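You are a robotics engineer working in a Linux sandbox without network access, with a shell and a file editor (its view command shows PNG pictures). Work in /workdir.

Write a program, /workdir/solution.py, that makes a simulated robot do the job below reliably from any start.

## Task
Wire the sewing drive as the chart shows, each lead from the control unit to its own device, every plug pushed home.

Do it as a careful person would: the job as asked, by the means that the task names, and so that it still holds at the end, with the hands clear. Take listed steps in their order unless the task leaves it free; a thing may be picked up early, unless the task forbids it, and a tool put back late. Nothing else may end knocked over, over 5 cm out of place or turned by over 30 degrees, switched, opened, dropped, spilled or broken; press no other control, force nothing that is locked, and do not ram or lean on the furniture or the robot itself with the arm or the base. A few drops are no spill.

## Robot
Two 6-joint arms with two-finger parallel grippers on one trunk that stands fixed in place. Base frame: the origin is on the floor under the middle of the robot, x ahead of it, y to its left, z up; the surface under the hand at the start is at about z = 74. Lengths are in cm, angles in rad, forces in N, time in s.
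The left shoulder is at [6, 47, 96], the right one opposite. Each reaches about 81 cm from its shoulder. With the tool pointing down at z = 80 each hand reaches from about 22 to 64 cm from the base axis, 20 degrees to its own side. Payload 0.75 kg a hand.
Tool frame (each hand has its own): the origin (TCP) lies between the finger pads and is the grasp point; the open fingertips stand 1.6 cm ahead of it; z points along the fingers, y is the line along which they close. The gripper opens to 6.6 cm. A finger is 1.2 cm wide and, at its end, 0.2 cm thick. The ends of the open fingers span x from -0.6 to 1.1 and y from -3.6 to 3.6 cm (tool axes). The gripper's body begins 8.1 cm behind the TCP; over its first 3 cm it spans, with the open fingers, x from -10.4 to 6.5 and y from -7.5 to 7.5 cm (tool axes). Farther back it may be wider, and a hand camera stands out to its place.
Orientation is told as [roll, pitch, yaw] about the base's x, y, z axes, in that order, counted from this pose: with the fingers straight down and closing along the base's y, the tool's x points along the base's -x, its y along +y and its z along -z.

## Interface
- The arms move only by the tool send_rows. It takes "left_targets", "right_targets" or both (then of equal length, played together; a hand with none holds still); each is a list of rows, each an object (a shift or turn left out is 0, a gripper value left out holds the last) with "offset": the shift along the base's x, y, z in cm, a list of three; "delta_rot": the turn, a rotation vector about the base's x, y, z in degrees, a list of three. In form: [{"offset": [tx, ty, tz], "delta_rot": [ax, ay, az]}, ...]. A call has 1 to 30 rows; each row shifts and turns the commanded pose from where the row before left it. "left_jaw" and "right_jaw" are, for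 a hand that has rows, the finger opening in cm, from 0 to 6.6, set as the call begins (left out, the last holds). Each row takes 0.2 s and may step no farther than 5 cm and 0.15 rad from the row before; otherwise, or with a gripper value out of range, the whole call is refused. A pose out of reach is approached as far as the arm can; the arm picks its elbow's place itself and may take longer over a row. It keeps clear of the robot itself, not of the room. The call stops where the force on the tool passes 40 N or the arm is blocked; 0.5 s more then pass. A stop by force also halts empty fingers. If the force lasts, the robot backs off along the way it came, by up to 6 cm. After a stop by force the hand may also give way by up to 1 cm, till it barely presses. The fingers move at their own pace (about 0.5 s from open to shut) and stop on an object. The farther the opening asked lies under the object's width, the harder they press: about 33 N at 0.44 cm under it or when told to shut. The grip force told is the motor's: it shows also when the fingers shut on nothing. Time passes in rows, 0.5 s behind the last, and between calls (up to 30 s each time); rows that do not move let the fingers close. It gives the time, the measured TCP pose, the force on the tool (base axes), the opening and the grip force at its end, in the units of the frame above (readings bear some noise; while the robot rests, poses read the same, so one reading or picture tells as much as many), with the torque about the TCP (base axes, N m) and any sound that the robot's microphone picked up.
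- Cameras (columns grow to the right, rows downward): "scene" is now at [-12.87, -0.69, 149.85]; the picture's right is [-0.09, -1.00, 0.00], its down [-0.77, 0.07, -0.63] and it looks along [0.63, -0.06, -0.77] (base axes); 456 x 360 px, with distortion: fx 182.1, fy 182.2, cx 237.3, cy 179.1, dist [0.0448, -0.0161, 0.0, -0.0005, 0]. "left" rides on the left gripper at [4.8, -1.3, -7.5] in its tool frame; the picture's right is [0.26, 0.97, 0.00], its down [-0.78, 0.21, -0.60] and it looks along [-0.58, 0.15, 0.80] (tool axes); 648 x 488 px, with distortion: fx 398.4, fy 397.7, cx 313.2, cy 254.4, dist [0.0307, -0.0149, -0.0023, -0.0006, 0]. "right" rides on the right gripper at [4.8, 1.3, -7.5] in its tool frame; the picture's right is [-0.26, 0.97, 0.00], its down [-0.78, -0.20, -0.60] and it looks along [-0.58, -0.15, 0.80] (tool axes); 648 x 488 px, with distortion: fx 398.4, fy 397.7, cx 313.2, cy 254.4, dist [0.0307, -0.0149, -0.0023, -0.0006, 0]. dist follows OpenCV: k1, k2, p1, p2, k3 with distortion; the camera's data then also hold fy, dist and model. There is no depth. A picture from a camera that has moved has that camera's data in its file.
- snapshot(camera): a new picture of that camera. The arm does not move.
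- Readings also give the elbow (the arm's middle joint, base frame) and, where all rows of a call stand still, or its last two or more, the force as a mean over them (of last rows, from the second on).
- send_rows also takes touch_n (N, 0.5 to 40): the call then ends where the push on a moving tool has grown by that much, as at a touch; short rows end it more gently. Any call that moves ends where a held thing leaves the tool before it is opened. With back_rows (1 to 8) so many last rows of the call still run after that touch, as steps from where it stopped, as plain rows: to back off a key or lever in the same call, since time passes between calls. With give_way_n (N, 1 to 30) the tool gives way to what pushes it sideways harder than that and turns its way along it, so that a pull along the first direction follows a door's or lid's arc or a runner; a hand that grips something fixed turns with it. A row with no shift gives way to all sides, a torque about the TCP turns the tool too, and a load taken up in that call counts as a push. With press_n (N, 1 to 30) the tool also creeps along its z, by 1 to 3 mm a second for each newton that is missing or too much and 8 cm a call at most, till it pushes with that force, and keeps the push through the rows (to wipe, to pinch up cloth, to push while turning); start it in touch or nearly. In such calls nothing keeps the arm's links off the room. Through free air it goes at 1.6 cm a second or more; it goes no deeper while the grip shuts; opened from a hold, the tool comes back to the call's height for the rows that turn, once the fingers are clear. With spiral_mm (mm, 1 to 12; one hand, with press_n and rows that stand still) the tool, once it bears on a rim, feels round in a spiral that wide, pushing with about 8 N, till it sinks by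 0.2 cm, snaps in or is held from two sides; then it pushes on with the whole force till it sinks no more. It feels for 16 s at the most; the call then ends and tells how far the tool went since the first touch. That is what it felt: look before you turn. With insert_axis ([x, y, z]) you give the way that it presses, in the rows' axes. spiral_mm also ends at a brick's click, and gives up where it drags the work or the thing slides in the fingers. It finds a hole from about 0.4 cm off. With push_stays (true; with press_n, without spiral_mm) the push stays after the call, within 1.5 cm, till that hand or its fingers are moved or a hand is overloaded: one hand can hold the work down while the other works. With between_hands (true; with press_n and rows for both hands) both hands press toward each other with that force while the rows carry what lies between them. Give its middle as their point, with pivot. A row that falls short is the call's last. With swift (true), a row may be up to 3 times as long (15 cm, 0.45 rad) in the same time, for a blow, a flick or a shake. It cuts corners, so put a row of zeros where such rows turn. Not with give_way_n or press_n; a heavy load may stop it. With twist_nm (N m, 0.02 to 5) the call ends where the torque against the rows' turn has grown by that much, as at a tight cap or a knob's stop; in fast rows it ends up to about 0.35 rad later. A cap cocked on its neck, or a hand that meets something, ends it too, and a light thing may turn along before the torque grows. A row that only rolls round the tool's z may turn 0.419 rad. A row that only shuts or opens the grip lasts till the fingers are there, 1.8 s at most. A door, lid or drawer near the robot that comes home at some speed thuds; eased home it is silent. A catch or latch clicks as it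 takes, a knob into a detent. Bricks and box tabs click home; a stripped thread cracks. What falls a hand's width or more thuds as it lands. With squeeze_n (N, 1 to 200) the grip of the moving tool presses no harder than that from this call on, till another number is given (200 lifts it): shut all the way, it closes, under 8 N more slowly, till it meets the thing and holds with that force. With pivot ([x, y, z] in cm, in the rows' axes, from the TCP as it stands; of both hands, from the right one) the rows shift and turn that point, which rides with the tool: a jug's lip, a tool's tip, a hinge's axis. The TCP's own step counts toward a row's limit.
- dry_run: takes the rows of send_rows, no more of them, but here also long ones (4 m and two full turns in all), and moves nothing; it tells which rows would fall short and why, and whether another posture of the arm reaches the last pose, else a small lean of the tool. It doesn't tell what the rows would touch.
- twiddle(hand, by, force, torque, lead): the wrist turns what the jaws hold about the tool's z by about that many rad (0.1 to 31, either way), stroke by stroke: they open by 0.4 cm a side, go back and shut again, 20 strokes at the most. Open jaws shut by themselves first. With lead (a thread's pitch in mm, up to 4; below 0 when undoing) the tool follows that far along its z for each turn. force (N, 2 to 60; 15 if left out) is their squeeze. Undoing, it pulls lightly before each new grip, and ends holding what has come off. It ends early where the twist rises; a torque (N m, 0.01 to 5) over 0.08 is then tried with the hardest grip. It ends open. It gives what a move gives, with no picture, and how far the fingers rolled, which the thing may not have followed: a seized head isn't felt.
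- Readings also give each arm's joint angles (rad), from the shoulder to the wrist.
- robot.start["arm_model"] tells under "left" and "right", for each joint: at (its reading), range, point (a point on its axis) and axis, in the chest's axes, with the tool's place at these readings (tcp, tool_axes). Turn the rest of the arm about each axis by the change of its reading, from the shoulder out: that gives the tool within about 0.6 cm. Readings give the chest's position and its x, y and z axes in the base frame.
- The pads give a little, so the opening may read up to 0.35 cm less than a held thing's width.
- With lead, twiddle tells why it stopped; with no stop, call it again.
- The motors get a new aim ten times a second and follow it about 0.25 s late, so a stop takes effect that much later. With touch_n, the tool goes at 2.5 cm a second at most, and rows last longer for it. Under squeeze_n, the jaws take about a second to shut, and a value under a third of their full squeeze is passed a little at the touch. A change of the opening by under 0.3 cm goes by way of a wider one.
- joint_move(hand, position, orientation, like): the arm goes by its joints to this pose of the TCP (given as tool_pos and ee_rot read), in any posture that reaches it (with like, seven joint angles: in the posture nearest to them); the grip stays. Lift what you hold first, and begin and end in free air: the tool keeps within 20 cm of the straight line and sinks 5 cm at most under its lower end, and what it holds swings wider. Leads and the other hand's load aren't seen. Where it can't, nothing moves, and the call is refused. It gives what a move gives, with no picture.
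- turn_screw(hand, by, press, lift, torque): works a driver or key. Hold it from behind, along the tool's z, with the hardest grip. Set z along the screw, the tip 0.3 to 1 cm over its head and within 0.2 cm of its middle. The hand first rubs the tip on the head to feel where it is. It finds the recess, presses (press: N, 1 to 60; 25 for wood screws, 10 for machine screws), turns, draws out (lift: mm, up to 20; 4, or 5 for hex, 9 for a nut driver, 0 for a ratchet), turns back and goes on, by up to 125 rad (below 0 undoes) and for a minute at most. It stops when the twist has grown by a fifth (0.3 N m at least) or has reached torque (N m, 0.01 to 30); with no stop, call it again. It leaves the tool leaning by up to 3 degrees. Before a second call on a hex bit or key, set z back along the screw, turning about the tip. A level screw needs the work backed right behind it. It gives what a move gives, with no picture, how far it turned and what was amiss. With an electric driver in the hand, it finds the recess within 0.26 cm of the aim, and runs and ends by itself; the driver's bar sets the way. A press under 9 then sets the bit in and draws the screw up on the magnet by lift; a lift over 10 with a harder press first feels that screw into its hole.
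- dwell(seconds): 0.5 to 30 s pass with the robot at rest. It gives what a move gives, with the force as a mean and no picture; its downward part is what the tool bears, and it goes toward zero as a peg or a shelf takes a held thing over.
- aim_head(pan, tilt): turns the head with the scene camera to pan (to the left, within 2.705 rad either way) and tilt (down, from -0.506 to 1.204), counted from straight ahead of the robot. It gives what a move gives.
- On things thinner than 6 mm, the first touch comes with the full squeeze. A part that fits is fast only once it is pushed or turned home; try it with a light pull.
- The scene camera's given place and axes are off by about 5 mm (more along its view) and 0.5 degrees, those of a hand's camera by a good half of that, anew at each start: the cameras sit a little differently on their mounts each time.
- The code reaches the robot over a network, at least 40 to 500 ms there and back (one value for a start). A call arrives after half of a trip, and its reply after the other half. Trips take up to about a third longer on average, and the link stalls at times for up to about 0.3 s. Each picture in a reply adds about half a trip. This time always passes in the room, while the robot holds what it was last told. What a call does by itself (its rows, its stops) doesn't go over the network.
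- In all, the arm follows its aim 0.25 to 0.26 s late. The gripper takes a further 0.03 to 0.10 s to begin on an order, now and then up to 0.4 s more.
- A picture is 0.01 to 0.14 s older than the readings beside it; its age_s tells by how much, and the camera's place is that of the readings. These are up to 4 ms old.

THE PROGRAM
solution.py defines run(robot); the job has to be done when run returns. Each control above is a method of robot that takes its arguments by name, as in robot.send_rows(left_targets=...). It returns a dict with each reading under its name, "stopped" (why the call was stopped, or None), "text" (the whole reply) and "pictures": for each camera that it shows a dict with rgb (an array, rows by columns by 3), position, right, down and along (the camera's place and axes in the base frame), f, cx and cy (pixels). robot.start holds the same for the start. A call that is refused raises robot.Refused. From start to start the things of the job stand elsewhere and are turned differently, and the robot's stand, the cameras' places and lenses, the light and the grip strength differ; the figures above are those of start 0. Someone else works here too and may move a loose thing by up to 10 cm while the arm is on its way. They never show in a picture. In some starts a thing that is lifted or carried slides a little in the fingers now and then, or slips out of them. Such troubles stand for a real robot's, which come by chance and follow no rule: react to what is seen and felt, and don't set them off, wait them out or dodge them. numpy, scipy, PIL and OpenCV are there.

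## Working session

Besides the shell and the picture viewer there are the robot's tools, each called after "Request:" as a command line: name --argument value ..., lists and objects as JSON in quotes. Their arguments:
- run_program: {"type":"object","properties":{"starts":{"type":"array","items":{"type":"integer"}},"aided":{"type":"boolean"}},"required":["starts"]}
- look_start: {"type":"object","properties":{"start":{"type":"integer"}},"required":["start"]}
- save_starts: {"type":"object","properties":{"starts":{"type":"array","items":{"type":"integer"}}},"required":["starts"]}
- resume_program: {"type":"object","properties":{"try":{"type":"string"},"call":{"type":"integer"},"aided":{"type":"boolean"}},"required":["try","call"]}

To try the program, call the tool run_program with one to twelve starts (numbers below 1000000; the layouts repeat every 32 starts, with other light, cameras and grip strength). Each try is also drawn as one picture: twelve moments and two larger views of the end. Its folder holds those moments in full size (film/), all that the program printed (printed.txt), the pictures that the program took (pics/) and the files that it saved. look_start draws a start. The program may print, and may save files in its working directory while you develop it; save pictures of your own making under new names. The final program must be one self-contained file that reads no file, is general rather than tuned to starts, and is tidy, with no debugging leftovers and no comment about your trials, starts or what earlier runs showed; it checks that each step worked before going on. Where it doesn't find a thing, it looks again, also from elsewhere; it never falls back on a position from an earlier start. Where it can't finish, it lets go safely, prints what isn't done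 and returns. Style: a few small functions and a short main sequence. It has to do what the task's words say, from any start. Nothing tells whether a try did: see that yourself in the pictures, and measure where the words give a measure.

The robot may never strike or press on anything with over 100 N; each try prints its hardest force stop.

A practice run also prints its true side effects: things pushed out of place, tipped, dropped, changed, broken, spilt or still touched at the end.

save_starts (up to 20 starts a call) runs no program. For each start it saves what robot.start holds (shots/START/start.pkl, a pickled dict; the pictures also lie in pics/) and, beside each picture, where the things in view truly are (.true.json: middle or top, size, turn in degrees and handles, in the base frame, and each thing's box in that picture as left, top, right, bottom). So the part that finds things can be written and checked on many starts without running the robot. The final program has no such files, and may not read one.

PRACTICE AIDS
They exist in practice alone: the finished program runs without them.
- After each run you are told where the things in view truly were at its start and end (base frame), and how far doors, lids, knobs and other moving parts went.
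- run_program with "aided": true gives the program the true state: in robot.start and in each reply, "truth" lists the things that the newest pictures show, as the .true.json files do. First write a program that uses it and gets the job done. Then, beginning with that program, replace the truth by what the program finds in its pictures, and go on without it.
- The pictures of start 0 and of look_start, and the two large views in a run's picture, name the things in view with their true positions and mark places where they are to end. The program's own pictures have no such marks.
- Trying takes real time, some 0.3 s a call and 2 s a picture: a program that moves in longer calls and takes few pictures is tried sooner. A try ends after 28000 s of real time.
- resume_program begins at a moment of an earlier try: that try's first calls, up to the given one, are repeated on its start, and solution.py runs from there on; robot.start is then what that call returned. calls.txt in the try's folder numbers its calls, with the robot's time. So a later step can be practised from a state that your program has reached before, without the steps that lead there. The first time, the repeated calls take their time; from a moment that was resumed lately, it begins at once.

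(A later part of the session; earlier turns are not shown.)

```bash
cd /workdir; ls; wc -l src/*.py; tail -n +150 runs/013_start2/out.txt | cut -c1-220
```

```text
__pycache__
dev.py
devrun.py
devtools.py
fit0.pkl
fit1.pkl
fit2.pkl
fit4.pkl
grid.py
kin.py
mont.py
mos.py
pics
plot.py
runs
sfm.py
sfm0.pkl
sfm0r.pkl
shots
shots.py
solution.py
src
start0
t1.py
t10.py
t11.py
t12.py
t2.py
t3.py
t4.py
t5.py
t6.py
t7.py
t8.py
t9.py
trk.py
v
   90 src/a_base.py
  102 src/b_rig.py
  168 src/c_view.py
  176 src/ce_plugs.py
  195 src/d_arm.py
  101 src/e_table.py
  155 src/f_plan.py
  295 src/g_work.py
 1282 total
248   push 3.00 [-0.31  0.06 -0.02 -0.11  0.21 -0.37] [-18.2  -7.1   7.2] None False
249   push 3.00 [-0.19  0.07 -0.02 -0.12  0.2  -0.38] [-18.7  -7.5   7.9] None False
250   push 5.00 [-0.05  0.06  0.   -0.27  0.34 -0.17] [-18.4  -7.9   4.6] None False
251   push 7.00 [ 0.14  0.07 -0.03  0.11  0.17 -0.1 ] [-16.8  -5.5   6.4] None True
255    look right False (-4.3 -29.2 8.0 yaw -163) jump [-0.02  0.01 -0.03  0.1  -0.16 -0.01] rt 621
255 home fit green 0.93 [ 0.16  0.01 -0.05  0.85 -0.25 -0.53]
255 HOME green -30.50
255 CHECKPOINT
258    look right True (-16.4 -5.2 17.6 yaw 179) jump [-0.02 -0.   -0.01 -0.04 -0.09  0.05] rt 641
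258    plugs [('y', '(-6.0 -38.1 0.8 yaw -90)', 0.81), ('y', '(-9.7 -37.6 0.8 yaw -90)', 0.75), ('r', '(-7.2 -7.6 0.7 yaw 109)', 0.68), ('r', '(-10.8 -9.0 0.7 yaw 109)', 0.57)]
258 JOB left red cost 11.8 grasp 4.3 -2.00 pitch 35 True from (-7.2 -7.6 0.7 yaw 109) to (-13.0 4.7 0.7 yaw 90)
263    look left False (-6.7 -8.6 4.5 yaw 110) jump [-0.02 -0.03 -0.01  0.09 -0.04  0.1 ] rt 661
263 hover fit 0.59 [-0.06  0.03 -0.05 -1.36  0.35  2.83] vs truth [-0.06  0.02 -0.05] pitch 1.1 yaw -0.2
268 down [ 0.33 -0.16  0.59 -0.47 -0.46 -0.06] width 1.98
268 TROUBLE the fingers did not close on the red plug alone
274    look right False (-14.5 -14.3 19.5 yaw 179) jump [ 0.04 -0.04  0.    0.05  0.07 -0.01] rt 688
274 CHECKPOINT
274    plugs [('y', '(-6.0 -38.1 0.8 yaw -90)', 0.81), ('y', '(-9.7 -37.6 0.8 yaw -90)', 0.75), ('r', '(-7.3 -7.8 0.7 yaw 109)', 0.66), ('r', '(-10.6 -9.1 0.7 yaw 109)', 0.45)]
274 JOB right red cost 9.9 grasp 2.4 -0.55 pitch 28 False from (-7.3 -7.8 0.7 yaw 109) to (-13.0 4.7 0.7 yaw 90)
278    look right False (-6.9 -8.8 4.8 yaw -69) jump [ 0.01 -0.03 -0.04  0.02 -0.06  0.05] rt 719
278 hover fit 0.80 [-0.05  0.32 -0.04  0.04  0.04 -2.87] vs truth [ 0.08  0.01 -0.04] pitch -0.0 yaw 0.1
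283 down [-0.1  -0.02  0.23  0.17 -0.06 -0.13] width 1.87
285    look right True (-8.2 -0.3 4.1 yaw -95) jump [-0.01  0.1  -0.   -0.05  0.07 -0.03] rt 757
285 hold fit True 0.66 [ 0.1  -0.03  0.03 -1.12  0.35  1.38] vs truth [0.11 0.07 0.03] pitch 2.6 yaw -0.2 1.87
287 TROUBLE the right arm was stopped in row 1 (right hand): the arm was blocked; the commanded pose is now the measured one
294    look left True (-15.3 38.0 20.1 yaw -179) jump [-0.01  0.01 -0.01 -0.02 -0.    0.1 ] rt 804
296    look left True (-15.4 21.1 21.3 yaw -179) jump [-0.    0.01  0.02 -0.01 -0.06  0.06] rt 809
298    look left True (-15.1 7.2 20.5 yaw -179) jump [ 0.01 -0.02  0.02 -0.07 -0.04  0.1 ] rt 813
302    look right False (-14.3 -13.6 20.4 yaw -179) jump [ 0.05 -0.    0.   -0.03 -0.01  0.03] rt 818
304    look right False (-14.8 -28.0 21.4 yaw -179) jump [-0.06 -0.04 -0.05 -0.04  0.02  0.03] rt 823
306    look right False (-15.2 -44.5 21.3 yaw -179) jump [ 0.   -0.02  0.02  0.14 -0.    0.24] rt 826
306 CHECKPOINT
306    plugs [('y', '(-9.9 -37.6 0.8 yaw -100)', 0.76), ('y', '(-6.1 -38.1 0.8 yaw -100)', 0.55), ('r', '(-11.5 -8.4 0.7 yaw 90)', 0.67)]
306 JOB right red cost 11.6 grasp 4.4 -0.10 pitch 20 False from (-11.5 -8.4 0.7 yaw 90) to (-14.5 -1.3 0.7 yaw 0)
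310    look right True (-11.3 -9.1 4.6 yaw -89) jump [ 0.01 -0.06  0.01 -0.01 -0.13 -0.01] rt 843
310 hover fit 0.60 [-0.05  0.12 -0.03 -0.08  0.05  0.88] vs truth [ 0.07  0.05 -0.03] pitch 0.1 yaw -0.1
315 down [ 0.    0.17  0.14  0.33 -0.17  0.05] width 1.90
317    look right False (-14.6 -1.5 4.5 yaw -179) jump [-0.04 -0.01 -0.12 -0.1  -0.02  0.02] rt 892
317 hold fit False 0.77 [0.88 0.   0.59 0.44 3.38 1.22] vs truth [-0.13  0.08  0.02] pitch 3.8 yaw -0.2 1.92
324    look left True (-17.3 4.2 16.9 yaw -179) jump [ 0.03  0.02  0.03 -0.01 -0.03  0.09] rt 908
324 CHECKPOINT
324    plugs [('y', '(-9.9 -37.6 0.8 yaw -100)', 0.76), ('y', '(-6.1 -38.1 0.8 yaw -100)', 0.55), ('r', '(-9.9 -0.3 0.7 yaw 130)', 0.8), ('r', '(-13.9 -0.1 0.7 yaw 50)', 0.47)]
324 JOB left red cost 5.8 grasp 5.8 -0.10 pitch 0 False from (-13.9 -0.1 0.7 yaw 50) to 22.50
328    look left False (-13.8 -0.2 4.5 yaw -129) jump [ 0.05 -0.04 -0.02 -0.08 -0.05  0.02] rt 916
328 hover fit 0.90 [-0.48 -0.67  0.04 -0.96 -0.86  5.49] vs truth [ 0.02  0.03 -0.07] pitch 3.2 yaw -0.5
333 down [ 0.01 -0.21  0.07 -0.44 -0.23  0.27] width 1.88
335    look left False (-7.0 22.7 7.4 yaw -179) jump [-0.02 -0.01 -0.02  0.02  0.02  0.07] rt 931
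335 hold fit False 0.88 [ 0.04  0.05 -0.06 -0.5   1.46  0.65] vs truth [ 0.05  0.05 -0.08] pitch 4.6 yaw -0.2 1.89
338    look left False (-5.0 22.5 4.4 yaw 179) jump [-0.03  0.   -0.02 -0.06  0.01  0.12] rt 936
338 hold fit False 0.92 [ 0.    0.   -0.01 -0.46  0.55 -0.14] vs truth [ 0.01  0.06 -0.1 ] pitch 2.9 yaw -0.2 1.89
344 at rim [-0.12 -0.11 -0.12  0.17  0.11 -0.14] room 0.58 [-11.5   6.3   2.4]
345   push 1.00 [-0.8  -0.04 -0.05 -0.09  0.02  0.22] [-12.9   6.2   0.9] None False
346   push 1.00 [-0.58 -0.01 -0.03  0.33  0.42  0.15] [-19.7   8.9   7. ] None False
347   push 1.00 [-0.46  0.02 -0.01  0.48  0.66  0.21] [-20.3  10.1   7.5] None False
348   push 3.00 [-0.42  0.02 -0.    0.48  0.67  0.32] [-17.    6.4   5.9] None False
349   push 5.00 [-0.17  0.02 -0.04  0.35  0.26  0.24] [-18.4   7.3   5.2] None False
350   push 5.00 [-0.14  0.03 -0.06  0.36  0.03  0.27] [-17.4   5.7   3.9] None False
351   push 7.00 [ 0.06  0.04 -0.08  0.22 -0.28  0.12] [-18.2   6.3   2.7] None True
355    look left True (-2.0 22.3 8.7 yaw -179) jump [ 0.01 -0.02  0.01 -0.08  0.01  0.1 ] rt 964
355 home fit red 0.90 [ 0.01 -0.01 -0.01  0.2  -0.41  0.47]
355 HOME red 22.50
355 CHECKPOINT
358    look left True (-19.6 -3.0 17.9 yaw -179) jump [-0.   -0.02  0.02 -0.09 -0.    0.06] rt 982
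358    plugs [('y', '(-9.9 -37.6 0.8 yaw -100)', 0.76), ('y', '(-6.1 -38.1 0.8 yaw -100)', 0.55), ('r', '(-7.3 0.0 0.7 yaw 80)', 0.8)]
358 JOB left red cost 7.3 grasp 0.0 -0.10 pitch 20 True from (-7.3 0.0 0.7 yaw 80) to (-10.0 8.7 0.7 yaw -90)
362    look left False (-7.4 0.1 4.6 yaw 79) jump [-0.01 -0.01 -0.04  0.1  -0.06 -0.03] rt 1008
362 hover fit 0.66 [-0.26 -0.47  0.16 -2.51  2.51 -0.07] vs truth [-0.35  0.02 -0.09] pitch 13.8 yaw -0.0
367 down [ 0.03 -0.05  0.09 -0.41 -0.18 -0.24] width 1.91
370    look left False (-10.1 8.0 4.9 yaw -89) jump [ 0.01 -0.01  0.02 -0.07 -0.12  0.02] rt 1062
370 hold fit False 0.67 [ 0.3  -0.06 -0.02 -0.78  2.99 -0.  ] vs truth [-0.06 -0.05 -0.07] pitch 5.2 yaw -0.6 1.91
377    look left True (-11.4 10.5 18.4 yaw 179) jump [-0.02 -0.    0.01 -0.08 -0.03  0.15] rt 1083
377 CHECKPOINT
377    plugs [('y', '(-9.9 -37.6 0.8 yaw -100)', 0.76), ('y', '(-6.1 -38.1 0.8 yaw -100)', 0.55), ('r', '(-9.1 7.2 0.7 yaw -130)', 0.85)]
377 JOB left red cost 0.9 grasp 0.0 -0.10 pitch 20 False from (-9.1 7.2 0.7 yaw -130) to 4.20
382    look left False (-8.8 7.6 5.0 yaw 49) jump [-0.04  0.03  0.02  0.06 -0.07  0.07] rt 1099
382 hover fit 0.55 [-0.09 -0.04  0.09 -1.12 -0.33 -4.1 ] vs truth [ 0.05 -0.04 -0.21] pitch -0.6 yaw -2.1
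387 down [-0.03  0.09  0.04 -0.07  0.02 -0.14] width 2.04
390    look left True (-7.7 4.3 7.4 yaw 179) jump [ 0.04  0.    0.01 -0.1   0.03 -0.02] rt 1126
390 hold fit True 0.66 [ 0.02  0.03  0.08  0.41 -2.38 -1.68] vs truth [ 0.06  0.04 -0.09] pitch -2.8 yaw -0.3 2.04
393    look left True (-5.1 4.3 4.2 yaw -178) jump [-0.   -0.01 -0.01 -0.09 -0.07  0.02] rt 1140
393 hold fit True 0.61 [ 0.   -0.02  0.02  0.14 -1.58 -0.14] vs truth [ 0.04  0.06 -0.06] pitch 1.6 yaw -0.3 2.04
399 at rim [ 0.02  0.03 -0.09 -0.11 -0.01  0.07] room 0.30 [-12.5  13.5   2.2]
400   push 1.00 [-0.68 -0.06  0.07  0.19  0.01 -0.27] [-15.5  15.9   3.1] None False
401   push 1.00 [-0.57 -0.17  0.04  0.22  0.33 -0.11] [-17.9  18.2   6.6] None False
402   push 3.00 [-0.53 -0.17  0.05  0.44  0.53  0.01] [-16.9  11.9   7.7] None False
403   push 5.00 [-0.4  -0.11  0.05  0.59  0.17 -0.13] [-22.1  17.2   6.4] None False
404   push 7.00 [-0.35 -0.12  0.06  0.69  0.17 -0.11] [-19.6  12.6   4.6] None False
405   push 9.00 [ 0.02 -0.11  0.03  0.86 -0.25 -0.44] [-24.5  19.4   2.3] None True
409    look left True (-3.0 4.0 8.9 yaw -178) jump [ 0.01  0.01  0.01 -0.    0.02  0.09] rt 1170
409 home fit red 0.76 [-0.01  0.01 -0.03  2.   -0.11  1.24]
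409 HOME red 4.20
409 CHECKPOINT
413    look right True (-14.5 -36.0 18.5 yaw 179) jump [-0.01 -0.02  0.01  0.04 -0.05  0.03] rt 1187
413    plugs [('y', '(-9.9 -37.8 0.8 yaw -100)', 0.83), ('y', '(-6.1 -38.1 0.8 yaw -100)', 0.55)]
413 JOB right yellow cost 12.8 grasp 0.3 -0.10 pitch 20 False from (-9.9 -37.8 0.8 yaw -100) to (-22.0 -3.3 0.8 yaw 90)
417    look right False (-9.9 -37.3 4.6 yaw 80) jump [-0.03  0.02 -0.03 -0.09 -0.21 -0.05] rt 1210
417 hover fit 0.92 [ 0.02  0.13  0.01 -0.29  0.74  4.09] vs truth [-0.03 -0.03  0.06] pitch -0.4 yaw 0.1
422 down [-0.25 -0.06 -0.03 -0.22  0.61  0.33] width 1.37
425    look right False (-20.4 -3.8 5.3 yaw -91) jump [ 0.02 -0.06 -0.01 -0.01 -0.07 -0.05] rt 1246
425 hold fit False 0.88 [ 0.05 -0.01 -0.02  0.1   0.52 -0.3 ] vs truth [ 0.1  -0.01 -0.09] pitch -3.7 yaw -0.5 1.36
433    look left False (-24.2 -1.6 16.3 yaw -179) jump [-0.03 -0.02  0.01 -0.01 -0.02 -0.  ] rt 1269
433 CHECKPOINT
433    plugs [('y', '(-21.9 -3.6 0.8 yaw 70)', 0.81), ('y', '(-6.1 -38.1 0.8 yaw -100)', 0.55)]
433 JOB left yellow cost 3.9 grasp 0.3 -0.10 pitch 0 False from (-21.9 -3.6 0.8 yaw 70) to 8.40
437    look left False (-21.8 -3.8 4.6 yaw -109) jump [ 0.05  0.01  0.02 -0.12  0.08  0.05] rt 1279
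437 hover fit 0.85 [ 0.03  0.07  0.12 -0.97 -4.25  3.19] vs truth [ 1.98 -0.05  0.07] pitch -0.4 yaw 0.8
442 down [ 0.01  0.03  0.08 -0.22 -0.03  0.21] width 1.43
444    look left False (-8.9 8.8 7.5 yaw -179) jump [-0.01  0.02 -0.03 -0.06 -0.01 -0.01] rt 1305
444 hold fit False 0.67 [ 0.05 -0.01 -0.04  0.08  0.39 -0.76] vs truth [1.97 0.   0.03] pitch 0.2 yaw 1.5 1.43
447    look left False (-7.0 8.9 4.3 yaw -179) jump [-0.04  0.02  0.03 -0.03 -0.04 -0.  ] rt 1317
447 hold fit False 0.72 [ 0.02 -0.01 -0.04  0.25 -0.88 -0.53] vs truth [1.95 0.02 0.02] pitch -0.7 yaw 1.2 1.43
453 at rim [-0.09 -0.05  0.02 -0.09 -0.03  0.03] room 0.50 [-12.1   7.3   1.7]
454   push 1.00 [-2.7  -0.04  0.08 -0.14 -0.02  0.12] [-11.9   7.9   2.5] None False
455   push 1.00 [-2.07 -0.1   0.07 -0.32 -0.03  0.04] [-11.9   7.    2.6] None False
456   push 1.00 [-1.83 -0.11  0.07  0.27  0.1  -0.22] [-16.9  10.6   4.9] None False
457   push 1.00 [-1.74 -0.16 -0.05  0.46  0.49 -0.46] [-17.2  11.5   5.8] None False
458   push 3.00 [-1.48 -0.16 -0.06  0.39  0.25 -0.52] [-19.4   9.8   4. ] None False
459   push 3.00 [-1.24 -0.14 -0.06  0.37  0.13 -0.53] [-18.7   9.6   2.3] None False
460   push 3.00 [-1.21 -0.17 -0.1   0.54  0.38 -0.47] [-23.5  13.6   8. ] None False
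461   push 5.00 [-1.15 -0.17 -0.11  0.75  0.37 -0.66] [-19.7  10.9   6.8] None False
462   push 7.00 [-1.1  -0.17 -0.11  0.86  0.26 -0.71] [-24.8  12.8   6. ] None False
463   push 9.00 [-1.01 -0.18 -0.18  1.07  0.36 -0.92] [ 3.6 -2.3  2.9] stopped in row 1 (left hand): the force on the tool passed its limit at 40 N (the readings are from after the stop); the commanded pose is now the me
468    look left False (-6.7 8.8 4.2 yaw -178) jump [-0.    0.01 -0.03 -0.01 -0.04 -0.07] rt 1357
468 hold fit False 0.70 [-0.02  0.02  0.05  0.16 -1.67 -0.18] vs truth [ 1.95  0.03 -0.03] pitch -1.9 yaw 1.8 1.40
474 at rim [0.1  0.15 0.09 0.06 0.08 0.24] room 0.44 [-12.1  10.2   3.2]
475   push 1.00 [-2.44 -0.05  0.08 -0.29 -0.22  0.01] [-13.    9.5   2. ] None False
476   push 1.00 [-1.88 -0.08  0.08 -0.3  -0.06 -0.11] [-16.5  11.    4.3] None False
477   push 1.00 [-1.79 -0.22 -0.18  0.15  0.75 -0.39] [-20.2  13.9   6.5] None False
478   push 3.00 [-1.77 -0.23 -0.21  0.4   0.66 -0.28] [-11.8   5.7   4.7] None False
479   push 5.00 [-1.77 -0.23 -0.22  0.4   0.66 -0.28] [-21.3  11.6   5. ] None False
480   push 7.00 [-1.57 -0.21 -0.2   0.4   0.14 -0.34] [-14.6   5.5   2.5] None False
481   push 7.00 [-1.42 -0.22 -0.25  0.39  0.08 -0.36] [-29.9  16.3   6. ] None False
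482   push 7.00 [-1.39 -0.22 -0.22  0.43  0.25 -0.4 ] [-30.3  17.3   4.8] None False
483   push 9.00 [-1.24 -0.19 -0.23  0.68 -0.13 -0.32] [-20.1   8.5   5.2] None False
484   push 9.00 [-1.22 -0.18 -0.25  0.84 -0.02 -0.41] [ 7.2 -4.5  1.8] stopped in row 1 (left hand): the force on the tool passed its limit at 40 N (the readings are from after the stop); the commanded pose is now the me
486 TROUBLE the yellow plug sits too awkwardly in the fingers
493    look left True (-14.7 6.5 21.4 yaw 179) jump [-0.03 -0.02 -0.01 -0.06 -0.07  0.11] rt 1408
493 CHECKPOINT
493    plugs [('y', '(-9.1 8.4 0.8 yaw 0)', 0.8), ('y', '(-6.1 -38.1 0.8 yaw -100)', 0.55)]
493 JOB left yellow cost 3.2 grasp 0.6 0.35 pitch 20 False from (-9.1 8.4 0.8 yaw 0) to 8.40
497    look left True (-9.1 8.4 4.5 yaw -179) jump [ 0.01 -0.01 -0.07  0.03 -0.06 -0.  ] rt 1417
497 hover fit 0.93 [-0.05 -0.04  0.01 -0.69  1.13  1.84] vs truth [ 0.97  0.95 -0.04] pitch 1.2 yaw -57.3
502 down [ 0.02 -0.06  0.07 -0.04 -0.37  0.15] width 1.39
504    look left False (-9.0 8.5 7.2 yaw -179) jump [-0.    0.   -0.05 -0.05 -0.01 -0.04] rt 1431
504 hold fit False 0.86 [ 0.02  0.04 -0.01 -0.18  1.15  0.16] vs truth [1.3  0.86 0.  ] pitch 0.7 yaw -55.2 1.39
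507    look left False (-6.8 8.3 4.3 yaw 179) jump [ 0.03 -0.    0.03 -0.1  -0.    0.01] rt 1438
507 hold fit False 0.88 [ 0.01  0.   -0.   -0.19 -0.04 -0.21] vs truth [ 1.34  0.81 -0.03] pitch -0.7 yaw -52.6 1.39
513 at rim [-0.02  0.07  0.06  0.19  0.3   0.14] room 0.51 [-8.4 10.4  2.5]
514   push 1.00 [-2.69  0.09  0.05  0.03  0.    0.04] [-8.7 10.1  3.5] None False
515   push 1.00 [-1.96  0.    0.07 -0.06 -0.28 -0.07] [-11.2  10.5   2.8] None False
516   push 1.00 [-1.43  0.    0.07 -0.11 -0.08  0.01] [-12.9  11.9   5.4] None False
517   push 1.00 [-1.15 -0.03  0.04  0.03  0.13  0.34] [-18.3  14.6   8.4] None False
518   push 1.00 [-1.08 -0.06  0.01  0.23  0.38  0.43] [-20.1  17.3   8.1] None False
519   push 3.00 [-0.94 -0.03  0.    0.3   0.48  0.16] [-15.9  10.2   8.2] None False
520   push 5.00 [-0.89 -0.03  0.    0.19  0.36  0.14] [-23.3  15.5   7.3] None False
521   push 7.00 [-0.64  0.01 -0.03  0.4   0.14 -0.32] [-20.2  12.8   4. ] None False
522   push 7.00 [-0.33  0.02 -0.04  0.3  -0.1  -0.45] [-20.8  14.1   4.6] None False
523   push 7.00 [ 0.08  0.   -0.03  0.26 -0.21 -0.49] [-20.   13.9   4.2] None True
527    look left True (-2.5 8.1 8.4 yaw 178) jump [-0.01 -0.02  0.01  0.02  0.01  0.08] rt 1468
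527 home fit yellow 0.93 [-0.   -0.02  0.   -0.15 -0.83  0.39]
527 HOME yellow 8.40
527 CHECKPOINT
531    look right True (-15.3 -36.0 16.7 yaw -179) jump [0.   0.01 0.01 0.   0.03 0.07] rt 1481
533    look right False (-14.4 -27.8 21.0 yaw -179) jump [ 0.02  0.    0.04  0.05  0.1  -0.04] rt 1485
533    plugs [('y', '(-2.7 -27.0 0.8 yaw -69)', 0.85)]
533 JOB right yellow cost 8.9 grasp 0.5 -0.10 pitch -14 True from (-2.7 -27.0 0.8 yaw -69) to (-20.5 -5.3 0.8 yaw -120)
537    look right False (-3.0 -26.6 4.7 yaw -69) jump [ 0.04 -0.01 -0.   -0.05 -0.08 -0.06] rt 1498
537 hover fit 0.88 [ 0.03  0.19 -0.02  0.67 -0.52  3.36] vs truth [ 2.07 -0.    0.03] pitch 0.4 yaw -0.4
542 down [-0.07 -0.05 -0.08 -0.18 -0.09  0.04] width 1.36
544    look right False (-19.7 -4.7 4.5 yaw -121) jump [ 0.01 -0.01  0.03 -0.03 -0.01 -0.02] rt 1528
544 hold fit False 0.72 [-0.04  0.01 -0.06  0.05 26.3   0.41] vs truth [ 1.98  0.05 -0.08] pitch -7.9 yaw -1.6 1.37
545 TROUBLE the right arm was out of reach
Traceback (most recent call last):
  File "/tmp/lib_all.py", line 1266, in wire_all
    place.do(job)
    ~~~~~~~~^^^^^
  File "/tmp/lib_all.py", line 1233, in do
    self.put_down(arm, lead, hold, job.spot)
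    ~~~~~~~~~~~~~^^^^^^^^^^^^^^^^^^^^^^^^^^^
  File "/tmp/lib_all.py", line 1172, in put_down
    arm.go(shifted(goal, 0.6 * Z))
    ~~~~~~^^^^^^^^^^^^^^^^^^^^^^^^
  File "/tmp/lib_all.py", line 705, in go
    self.follow(line(self.tool(), goal, stride))
    ~~~~~~~~~~~^^^^^^^^^^^^^^^^^^^^^^^^^^^^^^^^^
  File "/tmp/lib_all.py", line 701, in follow
    raise Trouble(f"the {self.name} arm was {stopped}")
lib.Trouble: the right arm was out of reach

During handling of the above exception, another exception occurred:

Traceback (most recent call last):
  File "/workdir/devrun.py", line 38, in run
    try: L.run(robot)
         ~~~~~^^^^^^^
  File "/tmp/lib_all.py", line 1279, in run
    wire_all(place)
    ~~~~~~~~^^^^^^^
  File "/tmp/lib_all.py", line 1271, in wire_all
    place.free_hand(job.grasp.arm)
    ~~~~~~~~~~~~~~~^^^^^^^^^^^^^^^
  File "/tmp/lib_all.py", line 1249, in free_hand
    self.route(arm, low, stride=2.5)
    ~~~~~~~~~~^^^^^^^^^^^^^^^^^^^^^^
  File "/tmp/lib_all.py", line 1031, in route
    arm.follow(max(routes, key=lambda r: r[0])[1])
    ~~~~~~~~~~^^^^^^^^^^^^^^^^^^^^^^^^^^^^^^^^^^^^
  File "/tmp/lib_all.py", line 701, in follow
    raise Trouble(f"the {self.name} arm was {stopped}")
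lib.Trouble: the right arm was out of reach
```

```bash
cd /workdir; cat src/a_base.py src/b_rig.py src/c_view.py
```

```text
"""Wires the sewing drive as its chart shows.

Places are in cm in the bench frame: the origin lies on the table under the
middle of the control unit's front, x points into that front, y left, z up.
Poses are 4 x 4 matrices.
"""
from collections import namedtuple
from copy import copy
from itertools import product

import cv2
import numpy as np
from scipy.optimize import linear_sum_assignment
from scipy.spatial import ConvexHull
from scipy.spatial.transform import Rotation

X, Y, Z = np.eye(3)
DOWN = np.diag([-1.0, 1.0, -1.0])   # the tool's axes with the fingers straight down


class Trouble(Exception):
    """A step did not work out."""


# ---------------------------------------------------------------- geometry

def turn(vector):
    return cv2.Rodrigues(np.asarray(vector, float))[0]


def turn_of(matrix):
    return Rotation.from_matrix(matrix).as_rotvec()


def unit(v):
    return v / np.maximum(np.linalg.norm(v, axis=-1, keepdims=True), 1e-9)


def wrap(angle):
    return (angle + np.pi) % (2 * np.pi) - np.pi


def ramp(x, low, high):
    return np.clip((x - low) / (high - low), 0, 1)


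def pose(place=(0, 0, 0), axes=np.eye(3)):
    T = np.eye(4)
    T[:3, :3], T[:3, 3] = axes, place
    return T


def inverse(T):
    return pose(-T[:3, :3].T @ T[:3, 3], T[:3, :3].T)


def apply(T, points):
    return np.asarray(points, float) @ T[:3, :3].T + T[:3, 3]


def shifted(T, by):
    return pose(T[:3, 3] + by, T[:3, :3])


def nudged(T, step):
    """T shifted by step[:3] and turned about its own place by step[3:]."""
    return pose(T[:3, 3] + step[:3], turn(step[3:]) @ T[:3, :3])


def gap(A, B):
    """The step that takes pose B to pose A."""
    return np.r_[A[:3, 3] - B[:3, 3], turn_of(A[:3, :3] @ B[:3, :3].T)]


def line(start, goal, stride):
    """Poses at most stride apart on the straight way to goal."""
    step = gap(goal, start)
    count = int(max(np.linalg.norm(step[:3]), 25 * np.linalg.norm(step[3:])) / stride - 0.01) + 1
    return [nudged(start, step * k / count) for k in range(1, count + 1)]


def apart(A, B):
    return np.linalg.norm(A[:3, 3] - B[:3, 3])


def tool_pose(place, yaw=0.0, pitch=0.0, roll=0.0):
    """Fingers down, then leant sideways by roll and ahead by pitch, then turned by yaw."""
    return pose(place, turn(yaw * Z) @ turn(roll * X) @ turn(-pitch * Y) @ DOWN)


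# ---------------------------------------------------------------- the drive's parts

SOCKET_Z = 3.2
PLATE = (1.405, 1.11)   # half width and height of a socket's plate
HOLES = {"jack": (0.36,), "flat": (0.76, 0.28), "square": (0.65, 0.445), "barrel": (0.315,)}
Box = namedtuple("Box", "y half_width height dark")
Circuit = namedtuple("Circuit", "name kind unit_y device")
CONTROL_UNIT = Box(0.0, 11.35, 7.43, True)
CIRCUITS = [   # in the order of the chart's rows
    Circuit("pedal", "jack", 8.4, Box(37.0, 4.1, 6.37, True)),
    Circuit("motor", "flat", 4.2, Box(22.5, 4.9, 6.3, False)),
    Circuit("panel", "square", 0.0, Box(-20.0, 4.6, 6.35, False)),
    Circuit("needle", "jack", -4.2, Box(-30.5, 2.68, 6.3, False)),
    Circuit("lamp", "barrel", -8.4, Box(-39.5, 2.8, 6.33, True)),
]
BOXES = [CONTROL_UNIT] + [c.device for c in CIRCUITS]
BOX_DEPTH = 5.0
CHART = pose((7.7, -4.57, 0.6), turn(np.radians(30) * Y))
CHART_ROWS = 23.5 - 3.735 * np.arange(5)
CHART_PLUGS = (7.15, -5.35)
TABLE_EDGE_X = -28.0


def outline(y, z, half_y, half_z, bright_outside, slack, sides="lrtb", step=0.35, trim=0.15):
    """Points on a rectangle in the plane x = 0; a row is place, tangent, bright side, slack."""
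    rows = []
    for side in sides:
        out = {"l": Y, "r": -Y, "t": Z, "b": -Z}[side]
        along, reach, half = (Z, half_y, half_z) if side in "lr" else (Y, half_z, half_y)
        for s in np.linspace(trim - half, half - trim, max(2, int(2 * half / step))):
            place = y * Y + z * Z + reach * out + s * along
            rows.append(np.r_[place, along, out if bright_outside else -out, slack])
    return rows


def socket_edges(y, kind, dark_box):
    rows = outline(y, SOCKET_Z, *PLATE, not dark_box, 0.01 if dark_box else 0.02)
    hole = HOLES[kind]
    if len(hole) == 2:
        return rows + outline(y, SOCKET_Z, *hole, True, 0.01, step=0.2, trim=0.1)
    spokes = [turn(a * X) @ Y for a in np.arange(12) * np.pi / 6]
    return rows + [np.r_[y * Y + SOCKET_Z * Z + hole[0] * s, np.cross(X, s), s, 0.01] for s in spokes]


def chart_edges():
    rows = outline(13.88, 16.0, 5.45, 9.7, True, 0.03, "lb", 0.7, 0.7)
    rows += outline(0.05, 15.0, 21.0, 15.0, False, 0.05, "lr", 1.5, 0.7)
    for v in CHART_ROWS:
        rows += outline(13.88, v + 1.85, 5.45, 0.85, True, 0.03, "r", 0.6)
        rows += outline(-12.9, v, 6.35, 1.57, True, 0.03, "tbr", 1.0, 0.7)
        rows += outline(0.9, v, 5.0, 0.37, True, 0.04, "b", 0.7, 0.7)
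        for u in CHART_PLUGS:
            rows += outline(u, v, 1.25, 0.85, True, 0.04, "tb", 0.6, 0.35)
    rows, axes = np.array(rows), CHART[:3, :3].T
    return list(np.c_[apply(CHART, rows[:, :3]), rows[:, 3:6] @ axes, rows[:, 6:9] @ axes, rows[:, 9]])


def bench_edges():
    rows = chart_edges()
    for c in CIRCUITS:
        rows += socket_edges(c.unit_y, c.kind, True) + socket_edges(c.device.y, c.kind, c.device.dark)
    for b in BOXES:
        foot = 0.2 if b.dark else 0.31
        rows += outline(b.y, (b.height + foot) / 2, b.half_width, (b.height - foot) / 2, b.dark, 0.06, "lrb", 0.6, 0.4)
        rows += outline(b.y, b.height / 2, b.half_width, b.height / 2 - 0.12, True, 0.1, "t", 0.8, 0.4)
    return np.array(rows)


BENCH_EDGES = bench_edges()

# One finger as convex parts in the tool frame, y counted outward from its pad.
FINGER = [
    np.array([(-0.62, 0, 1.65), (0.62, 0, 1.65), (-0.62, 0.25, 1.65), (0.62, 0.25, 1.65),
              (-1.25, 0, -3), (-1.25, 2.0, -3), (1.8, 0, -3), (1.8, 2.0, -3),
              (-1.8, 0, -7), (-1.8, 3, -7), (2.0, 0.2, -5.5), (2.0, 2.3, -5.5)]),
    np.array([(1.9 + 0.95 * np.cos(a), y, -4.9 + 0.95 * np.sin(a))
              for a in np.arange(12) * np.pi / 6 for y in (0.5, 2.5)]
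             + [(2, 0.9, -6.6), (1, 3.2, -6.6), (2, 3.2, -6.6)]),
]




def block(low, high, step=1.2):
    """Points on the faces of a box."""
    points = np.array(list(product(*[np.linspace(a, b, int((b - a) / step) + 2) for a, b in zip(low, high)])))
    return points[((points == low) | (points == high)).any(1)]


# The rest of the hand in the tool frame: its rail, its camera, the housing opposite that, and the wrist.
HAND = np.concatenate([block((-2.5, -7.5, -11), (3, 7.5, -8.1)), block((3, -3, -12), (7, 3, -7)),
                       block((-10.4, -2.2, -14.5), (-2.5, 2.2, -9)), block((-3, -3, -21), (3, 3, -11), 2.5)])
FINGER_POINTS = np.concatenate([s * FINGER[0][:4] + (1 - s) * FINGER[0][[4, 6, 5, 7]] for s in np.linspace(0.2, 0.8, 4)]
                               + FINGER)
# What stands on the bench, each as its lowest and highest corner: the boxes, the treadle, the motor,
# the sensor's knob, the lamp's neck and head, and the leaning chart in steps.
FIXTURES = [((0, b.y - b.half_width, 0), (BOX_DEPTH + 0.5, b.y + b.half_width, b.height + 0.1)) for b in BOXES] + [
    ((0, 32.5, 0), (24, 41.5, 7)), ((5, 14, 0), (16, 32, 11.5)), ((0.4, -32.6, 0), (4.6, -28.4, 9.6)),
    ((1.6, -40.4, 0), (3.4, -38.6, 24)), ((4, -43, 14), (20, -31, 26)),
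] + [((7.3 + 0.577 * z, -26, z), (40, 17, z + 4)) for z in range(0, 28, 4)]


# ---------------------------------------------------------------- pictures

def slopes_of(image):
    return np.stack([cv2.Sobel(image, -1, 1, 0), cv2.Sobel(image, -1, 0, 1)], -1) / 8


class View:
    """A hand camera's picture with the camera's pose and the part that the fingers hide."""

    def __init__(self, picture, camera, mount, opening, margin=4):
        self.rgb, self.camera, self.mount, self.opening = picture["rgb"], camera, mount, opening
        self.f = picture["f"]
        self.focal = np.array([self.f, picture.get("fy", self.f)])
        self.centre = np.array([picture["cx"], picture["cy"]])
        self.dist = picture.get("dist", np.zeros(5))
        self.hidden = np.zeros(self.rgb.shape[:2], np.float32)
        for side in (1, -1):
            for part in FINGER:
                self.hide(apply(inverse(mount), (part + opening / 2 * Y) * [1, side, 1]), margin)
        grey = cv2.cvtColor(self.rgb, cv2.COLOR_RGB2GRAY).astype(np.float32)
        sharp, level = cv2.GaussianBlur(grey, (0, 0), 0.9), cv2.GaussianBlur(grey, (0, 0), 2.5) + 25
        self.slopes = np.dstack([slopes_of(sharp), level])

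    def pixels(self, seen):
        """Pixels of points given in the camera's frame."""
        flat = np.clip(seen[..., :2] / np.maximum(seen[..., 2:], 0.3), -1.6, 1.6)
        x, y = flat[..., 0], flat[..., 1]
        k1, k2, p1, p2, k3 = self.dist
        r2 = np.minimum(x * x + y * y, 1.5)
        grow = 1 + r2 * (k1 + r2 * (k2 + r2 * k3))
        bent = np.stack([x * grow + 2 * p1 * x * y + p2 * (r2 + 2 * x * x),
                         y * grow + p1 * (r2 + 2 * y * y) + 2 * p2 * x * y], -1)
        return bent * self.focal + self.centre

    def hide(self, corners, margin):
        """Marks as hidden the convex body with these corners (camera frame)."""
        points = np.concatenate([(s * corners[:, None] + (1 - s) * corners).reshape(-1, 3) for s in (0, 0.2, 0.5)])
        points = points[(points[:, 2] > 0.8) & (np.abs(points[:, :2]).max(1) < 1.6 * points[:, 2])]
        if len(points):
            hull = cv2.convexHull(self.pixels(points).round().astype(np.int32))
            cv2.fillConvexPoly(self.hidden, hull, 1)
            cv2.polylines(self.hidden, [hull], True, 1, 2 * margin)

    @staticmethod
    def sample(image, pixels, outside=0):
        grid = pixels.astype(np.float32).reshape(len(pixels), -1, 2)
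        values = cv2.remap(image, grid, None, cv2.INTER_LINEAR, borderValue=(outside,) * 4)
        return values.reshape(pixels.shape[:-1] + image.shape[2:])

    def shows(self, seen):
        return (seen[..., 2] > 2) & (self.sample(self.hidden, self.pixels(seen), 1) < 0.01)

    def at(self, image, points, outside=0):
        """An image's values where these places of the bench appear."""
        seen = apply(inverse(self.camera), points)
        return self.sample(image, np.where(seen[..., 2:] > 2, self.pixels(seen), -9), outside)

    def edges_in_picture(self, edges, camera):
        """Each edge point in the camera's frame, its pixel, and the picture's normal there."""
        axes = camera[:3, :3]
        seen = apply(inverse(camera), edges[:, :3])
        at = self.pixels(seen)
        normal = unit(self.pixels(seen + 0.02 * edges[:, 3:6] @ axes) - at)[:, ::-1] * [1, -1]
        side = ((self.pixels(seen + 0.02 * edges[:, 6:9] @ axes) - at) * normal).sum(1)
        return seen, at, normal * np.sign(side)[:, None]


def fit_edges(view, camera, edges_from, slopes, expected, stiffness, gates):
    """Moves the camera's pose till a model's edges lie on the picture's.

    slopes holds the x and y slopes of an image and the level that they are measured against.
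    The pose is drawn toward the expected one. Returns the pose, the information that the
    picture gives on it, and how well each edge point was matched.
    """
    for gate in gates:
        edges = edges_from(camera)
        if len(edges) < 8:
            return camera, np.zeros((6, 6)), np.zeros(1)
        seen, at, normal = view.edges_in_picture(edges, camera)
        offsets = np.arange(-2 * gate - 2, 2 * gate + 2.1, 0.5)
        probes = at[:, None] + offsets[:, None] * normal[:, None]
        gx, gy, level = np.moveaxis(view.sample(slopes, probes), -1, 0)
        across, along = gx * normal[:, :1] + gy * normal[:, 1:], gx * normal[:, 1:] - gy * normal[:, :1]
        strength = np.sqrt(np.clip((across / (level + 1e-3) - 0.006) / 0.04, 0, 1))
        strength *= (np.abs(along) < 0.5 * across) & (view.sample(view.hidden, probes, 1) < 0.5)
        strength = strength[:, 1:-1] * (across[:, 1:-1] >= across[:, :-2]) * (across[:, 1:-1] > across[:, 2:])
        i, j = np.arange(len(at)), (strength * np.exp(-0.5 * (offsets[1:-1] / gate) ** 2)).argmax(1)
        before, top, after = across[i, j], across[i, j + 1], across[i, j + 2]
        off = offsets[j + 1] + 0.25 * np.clip((after - before) / np.maximum(2 * top - before - after, 1e-6), -1, 1)

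        axes, depth = camera[:3, :3], seen[:, 2:]
        pull = view.f / depth * np.c_[normal, -(normal * seen[:, :2] / depth).sum(1)] @ axes.T
        J = np.c_[-pull, np.cross(pull, seen @ axes.T)]
        slack = np.hypot(0.4, edges[:, 9] * view.f / depth[:, 0])
        step, astray = np.zeros(6), gap(camera, expected)
        for _ in range(4):
            trust = strength[i, j] / (1 + ((off - J @ step) / np.maximum(gate / 2, slack)) ** 2) ** 2
            weight = trust / (2 * np.maximum(slack, gate / 3)) ** 2
            information = J.T @ (J * weight[:, None])
            step = np.linalg.solve(information + stiffness, J.T @ (weight * off) - stiffness @ astray)
        camera = nudged(camera, step)
    return camera, information, strength[i, j] * np.exp(-0.5 * ((off - J @ step) / (slack + 0.3)) ** 2)


def behind_boxes(points, eye):
    ray = eye - points + 1e-9
    hidden = np.zeros(points.shape[:-1], bool)
    for b in BOXES:
        near = (np.array([0, b.y - b.half_width - 0.3, 0]) - points) / ray
        far = (np.array([BOX_DEPTH + 0.5, b.y + b.half_width + 0.3, b.height + 0.4]) - points) / ray
        hidden |= np.minimum(near, far).max(-1) < np.maximum(near, far).min(-1)
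    return hidden & (points[..., 0] > 1)


def bench_in_view(view, camera):
    edges = BENCH_EDGES[view.shows(apply(inverse(camera), BENCH_EDGES[:, :3]))]
    return edges[~behind_boxes(edges[:, :3], camera[:3, 3])]


def search_bench(view, cameras, reach):
    """Tries these camera poses, each swung by up to reach pixels; returns the best matches."""
    gx, gy, level = np.moveaxis(view.slopes, -1, 0)
    strength = np.sqrt(np.clip((np.hypot(gx, gy) / level - 0.008) / 0.05, 0, 1)) * (1 - view.hidden)
    direction, k, layers = np.arctan2(gy, gx), reach // 4, []
    for angle in np.arange(16) * np.pi / 8:
        layer = cv2.dilate(strength * (np.cos(direction - angle) > 0.93), np.ones((5, 5), np.uint8))
        layer = cv2.GaussianBlur(layer, (0, 0), 2)[::4, ::4]
        layers.append(np.pad(layer - cv2.blur(layer, (15, 15)), k + 1))
    windows = np.lib.stride_tricks.sliding_window_view(np.array(layers), (2 * k + 1, 2 * k + 1), axis=(1, 2))
    found = []
    for camera in cameras:
        edges = BENCH_EDGES[~behind_boxes(BENCH_EDGES[:, :3], camera[:3, 3])]
        seen, at, normal = view.edges_in_picture(edges, camera)
        inside = (seen[:, 2] > 2) & (at > 0).all(1) & (at < np.array(view.hidden.shape[::-1]) - 4).all(1)
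        if inside.sum() < 20:
            continue
        layer = np.round(np.arctan2(normal[inside, 1], normal[inside, 0]) * 8 / np.pi).astype(int) % 16
        column, row = np.round(at[inside] / 4).astype(int).T + 1
        score = windows[layer, row, column].sum(0)
        middle = np.median(at[inside], axis=0) - view.centre
        swing = 4 * (np.array(np.unravel_index(score.argmax(), score.shape))[::-1] - k)
        rays = unit(np.array([[*(middle + swing), view.f], [*middle, view.f]]))
        found.append((score.max(), camera @ pose(axes=turn(np.cross(*rays)))))
    return [camera for _, camera in sorted(found, key=lambda f: -f[0])[:5]]


def locate_camera(view, spread):
    """The camera's true pose from the drive and chart in its picture, or None.

    spread is the covariance of the pose that the view was given.
    """
    shift, swing = np.sqrt(np.diag(spread)[:3]), np.sqrt(np.diag(spread)[3:].max())
    starts = [view.camera]
    if shift.max() > 0.15 or swing > 0.008:
        steps = [np.arange(-round(s / 2), round(s / 2) + 1) * 4.0 for s in shift[:2]]
        rolls = np.arange(-round(swing * 40), round(swing * 40) + 1) * 0.06
        depths = (-1, 0, 1) if 0.4 < shift.max() < 3 else (0,)
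        trials = [shifted(view.camera, (x, y, 0)) @ pose(d * Z, turn(roll * Z))
                  for x in steps[0] for y in steps[1] for d in depths for roll in rolls]
        starts += search_bench(view, trials, int(np.clip(1500 * swing + 40 * shift.max(), 24, 96)))
    stiffness = np.linalg.inv(4 * spread + np.diag([0.1] * 3 + [0.004] * 3) ** 2)
    fits = [fit_edges(view, start, lambda c: bench_in_view(view, c), view.slopes, view.camera, stiffness,
                      (8, 6, 4, 3, 2, 1.5, 1.2, 1.2)) for start in starts]
    camera, information, match = max(fits, key=lambda fit: fit[2].sum())
    enough = 150 if shift.max() > 3 else 30
    return (camera, information) if match.sum() > enough and match.mean() > 0.5 else None
```

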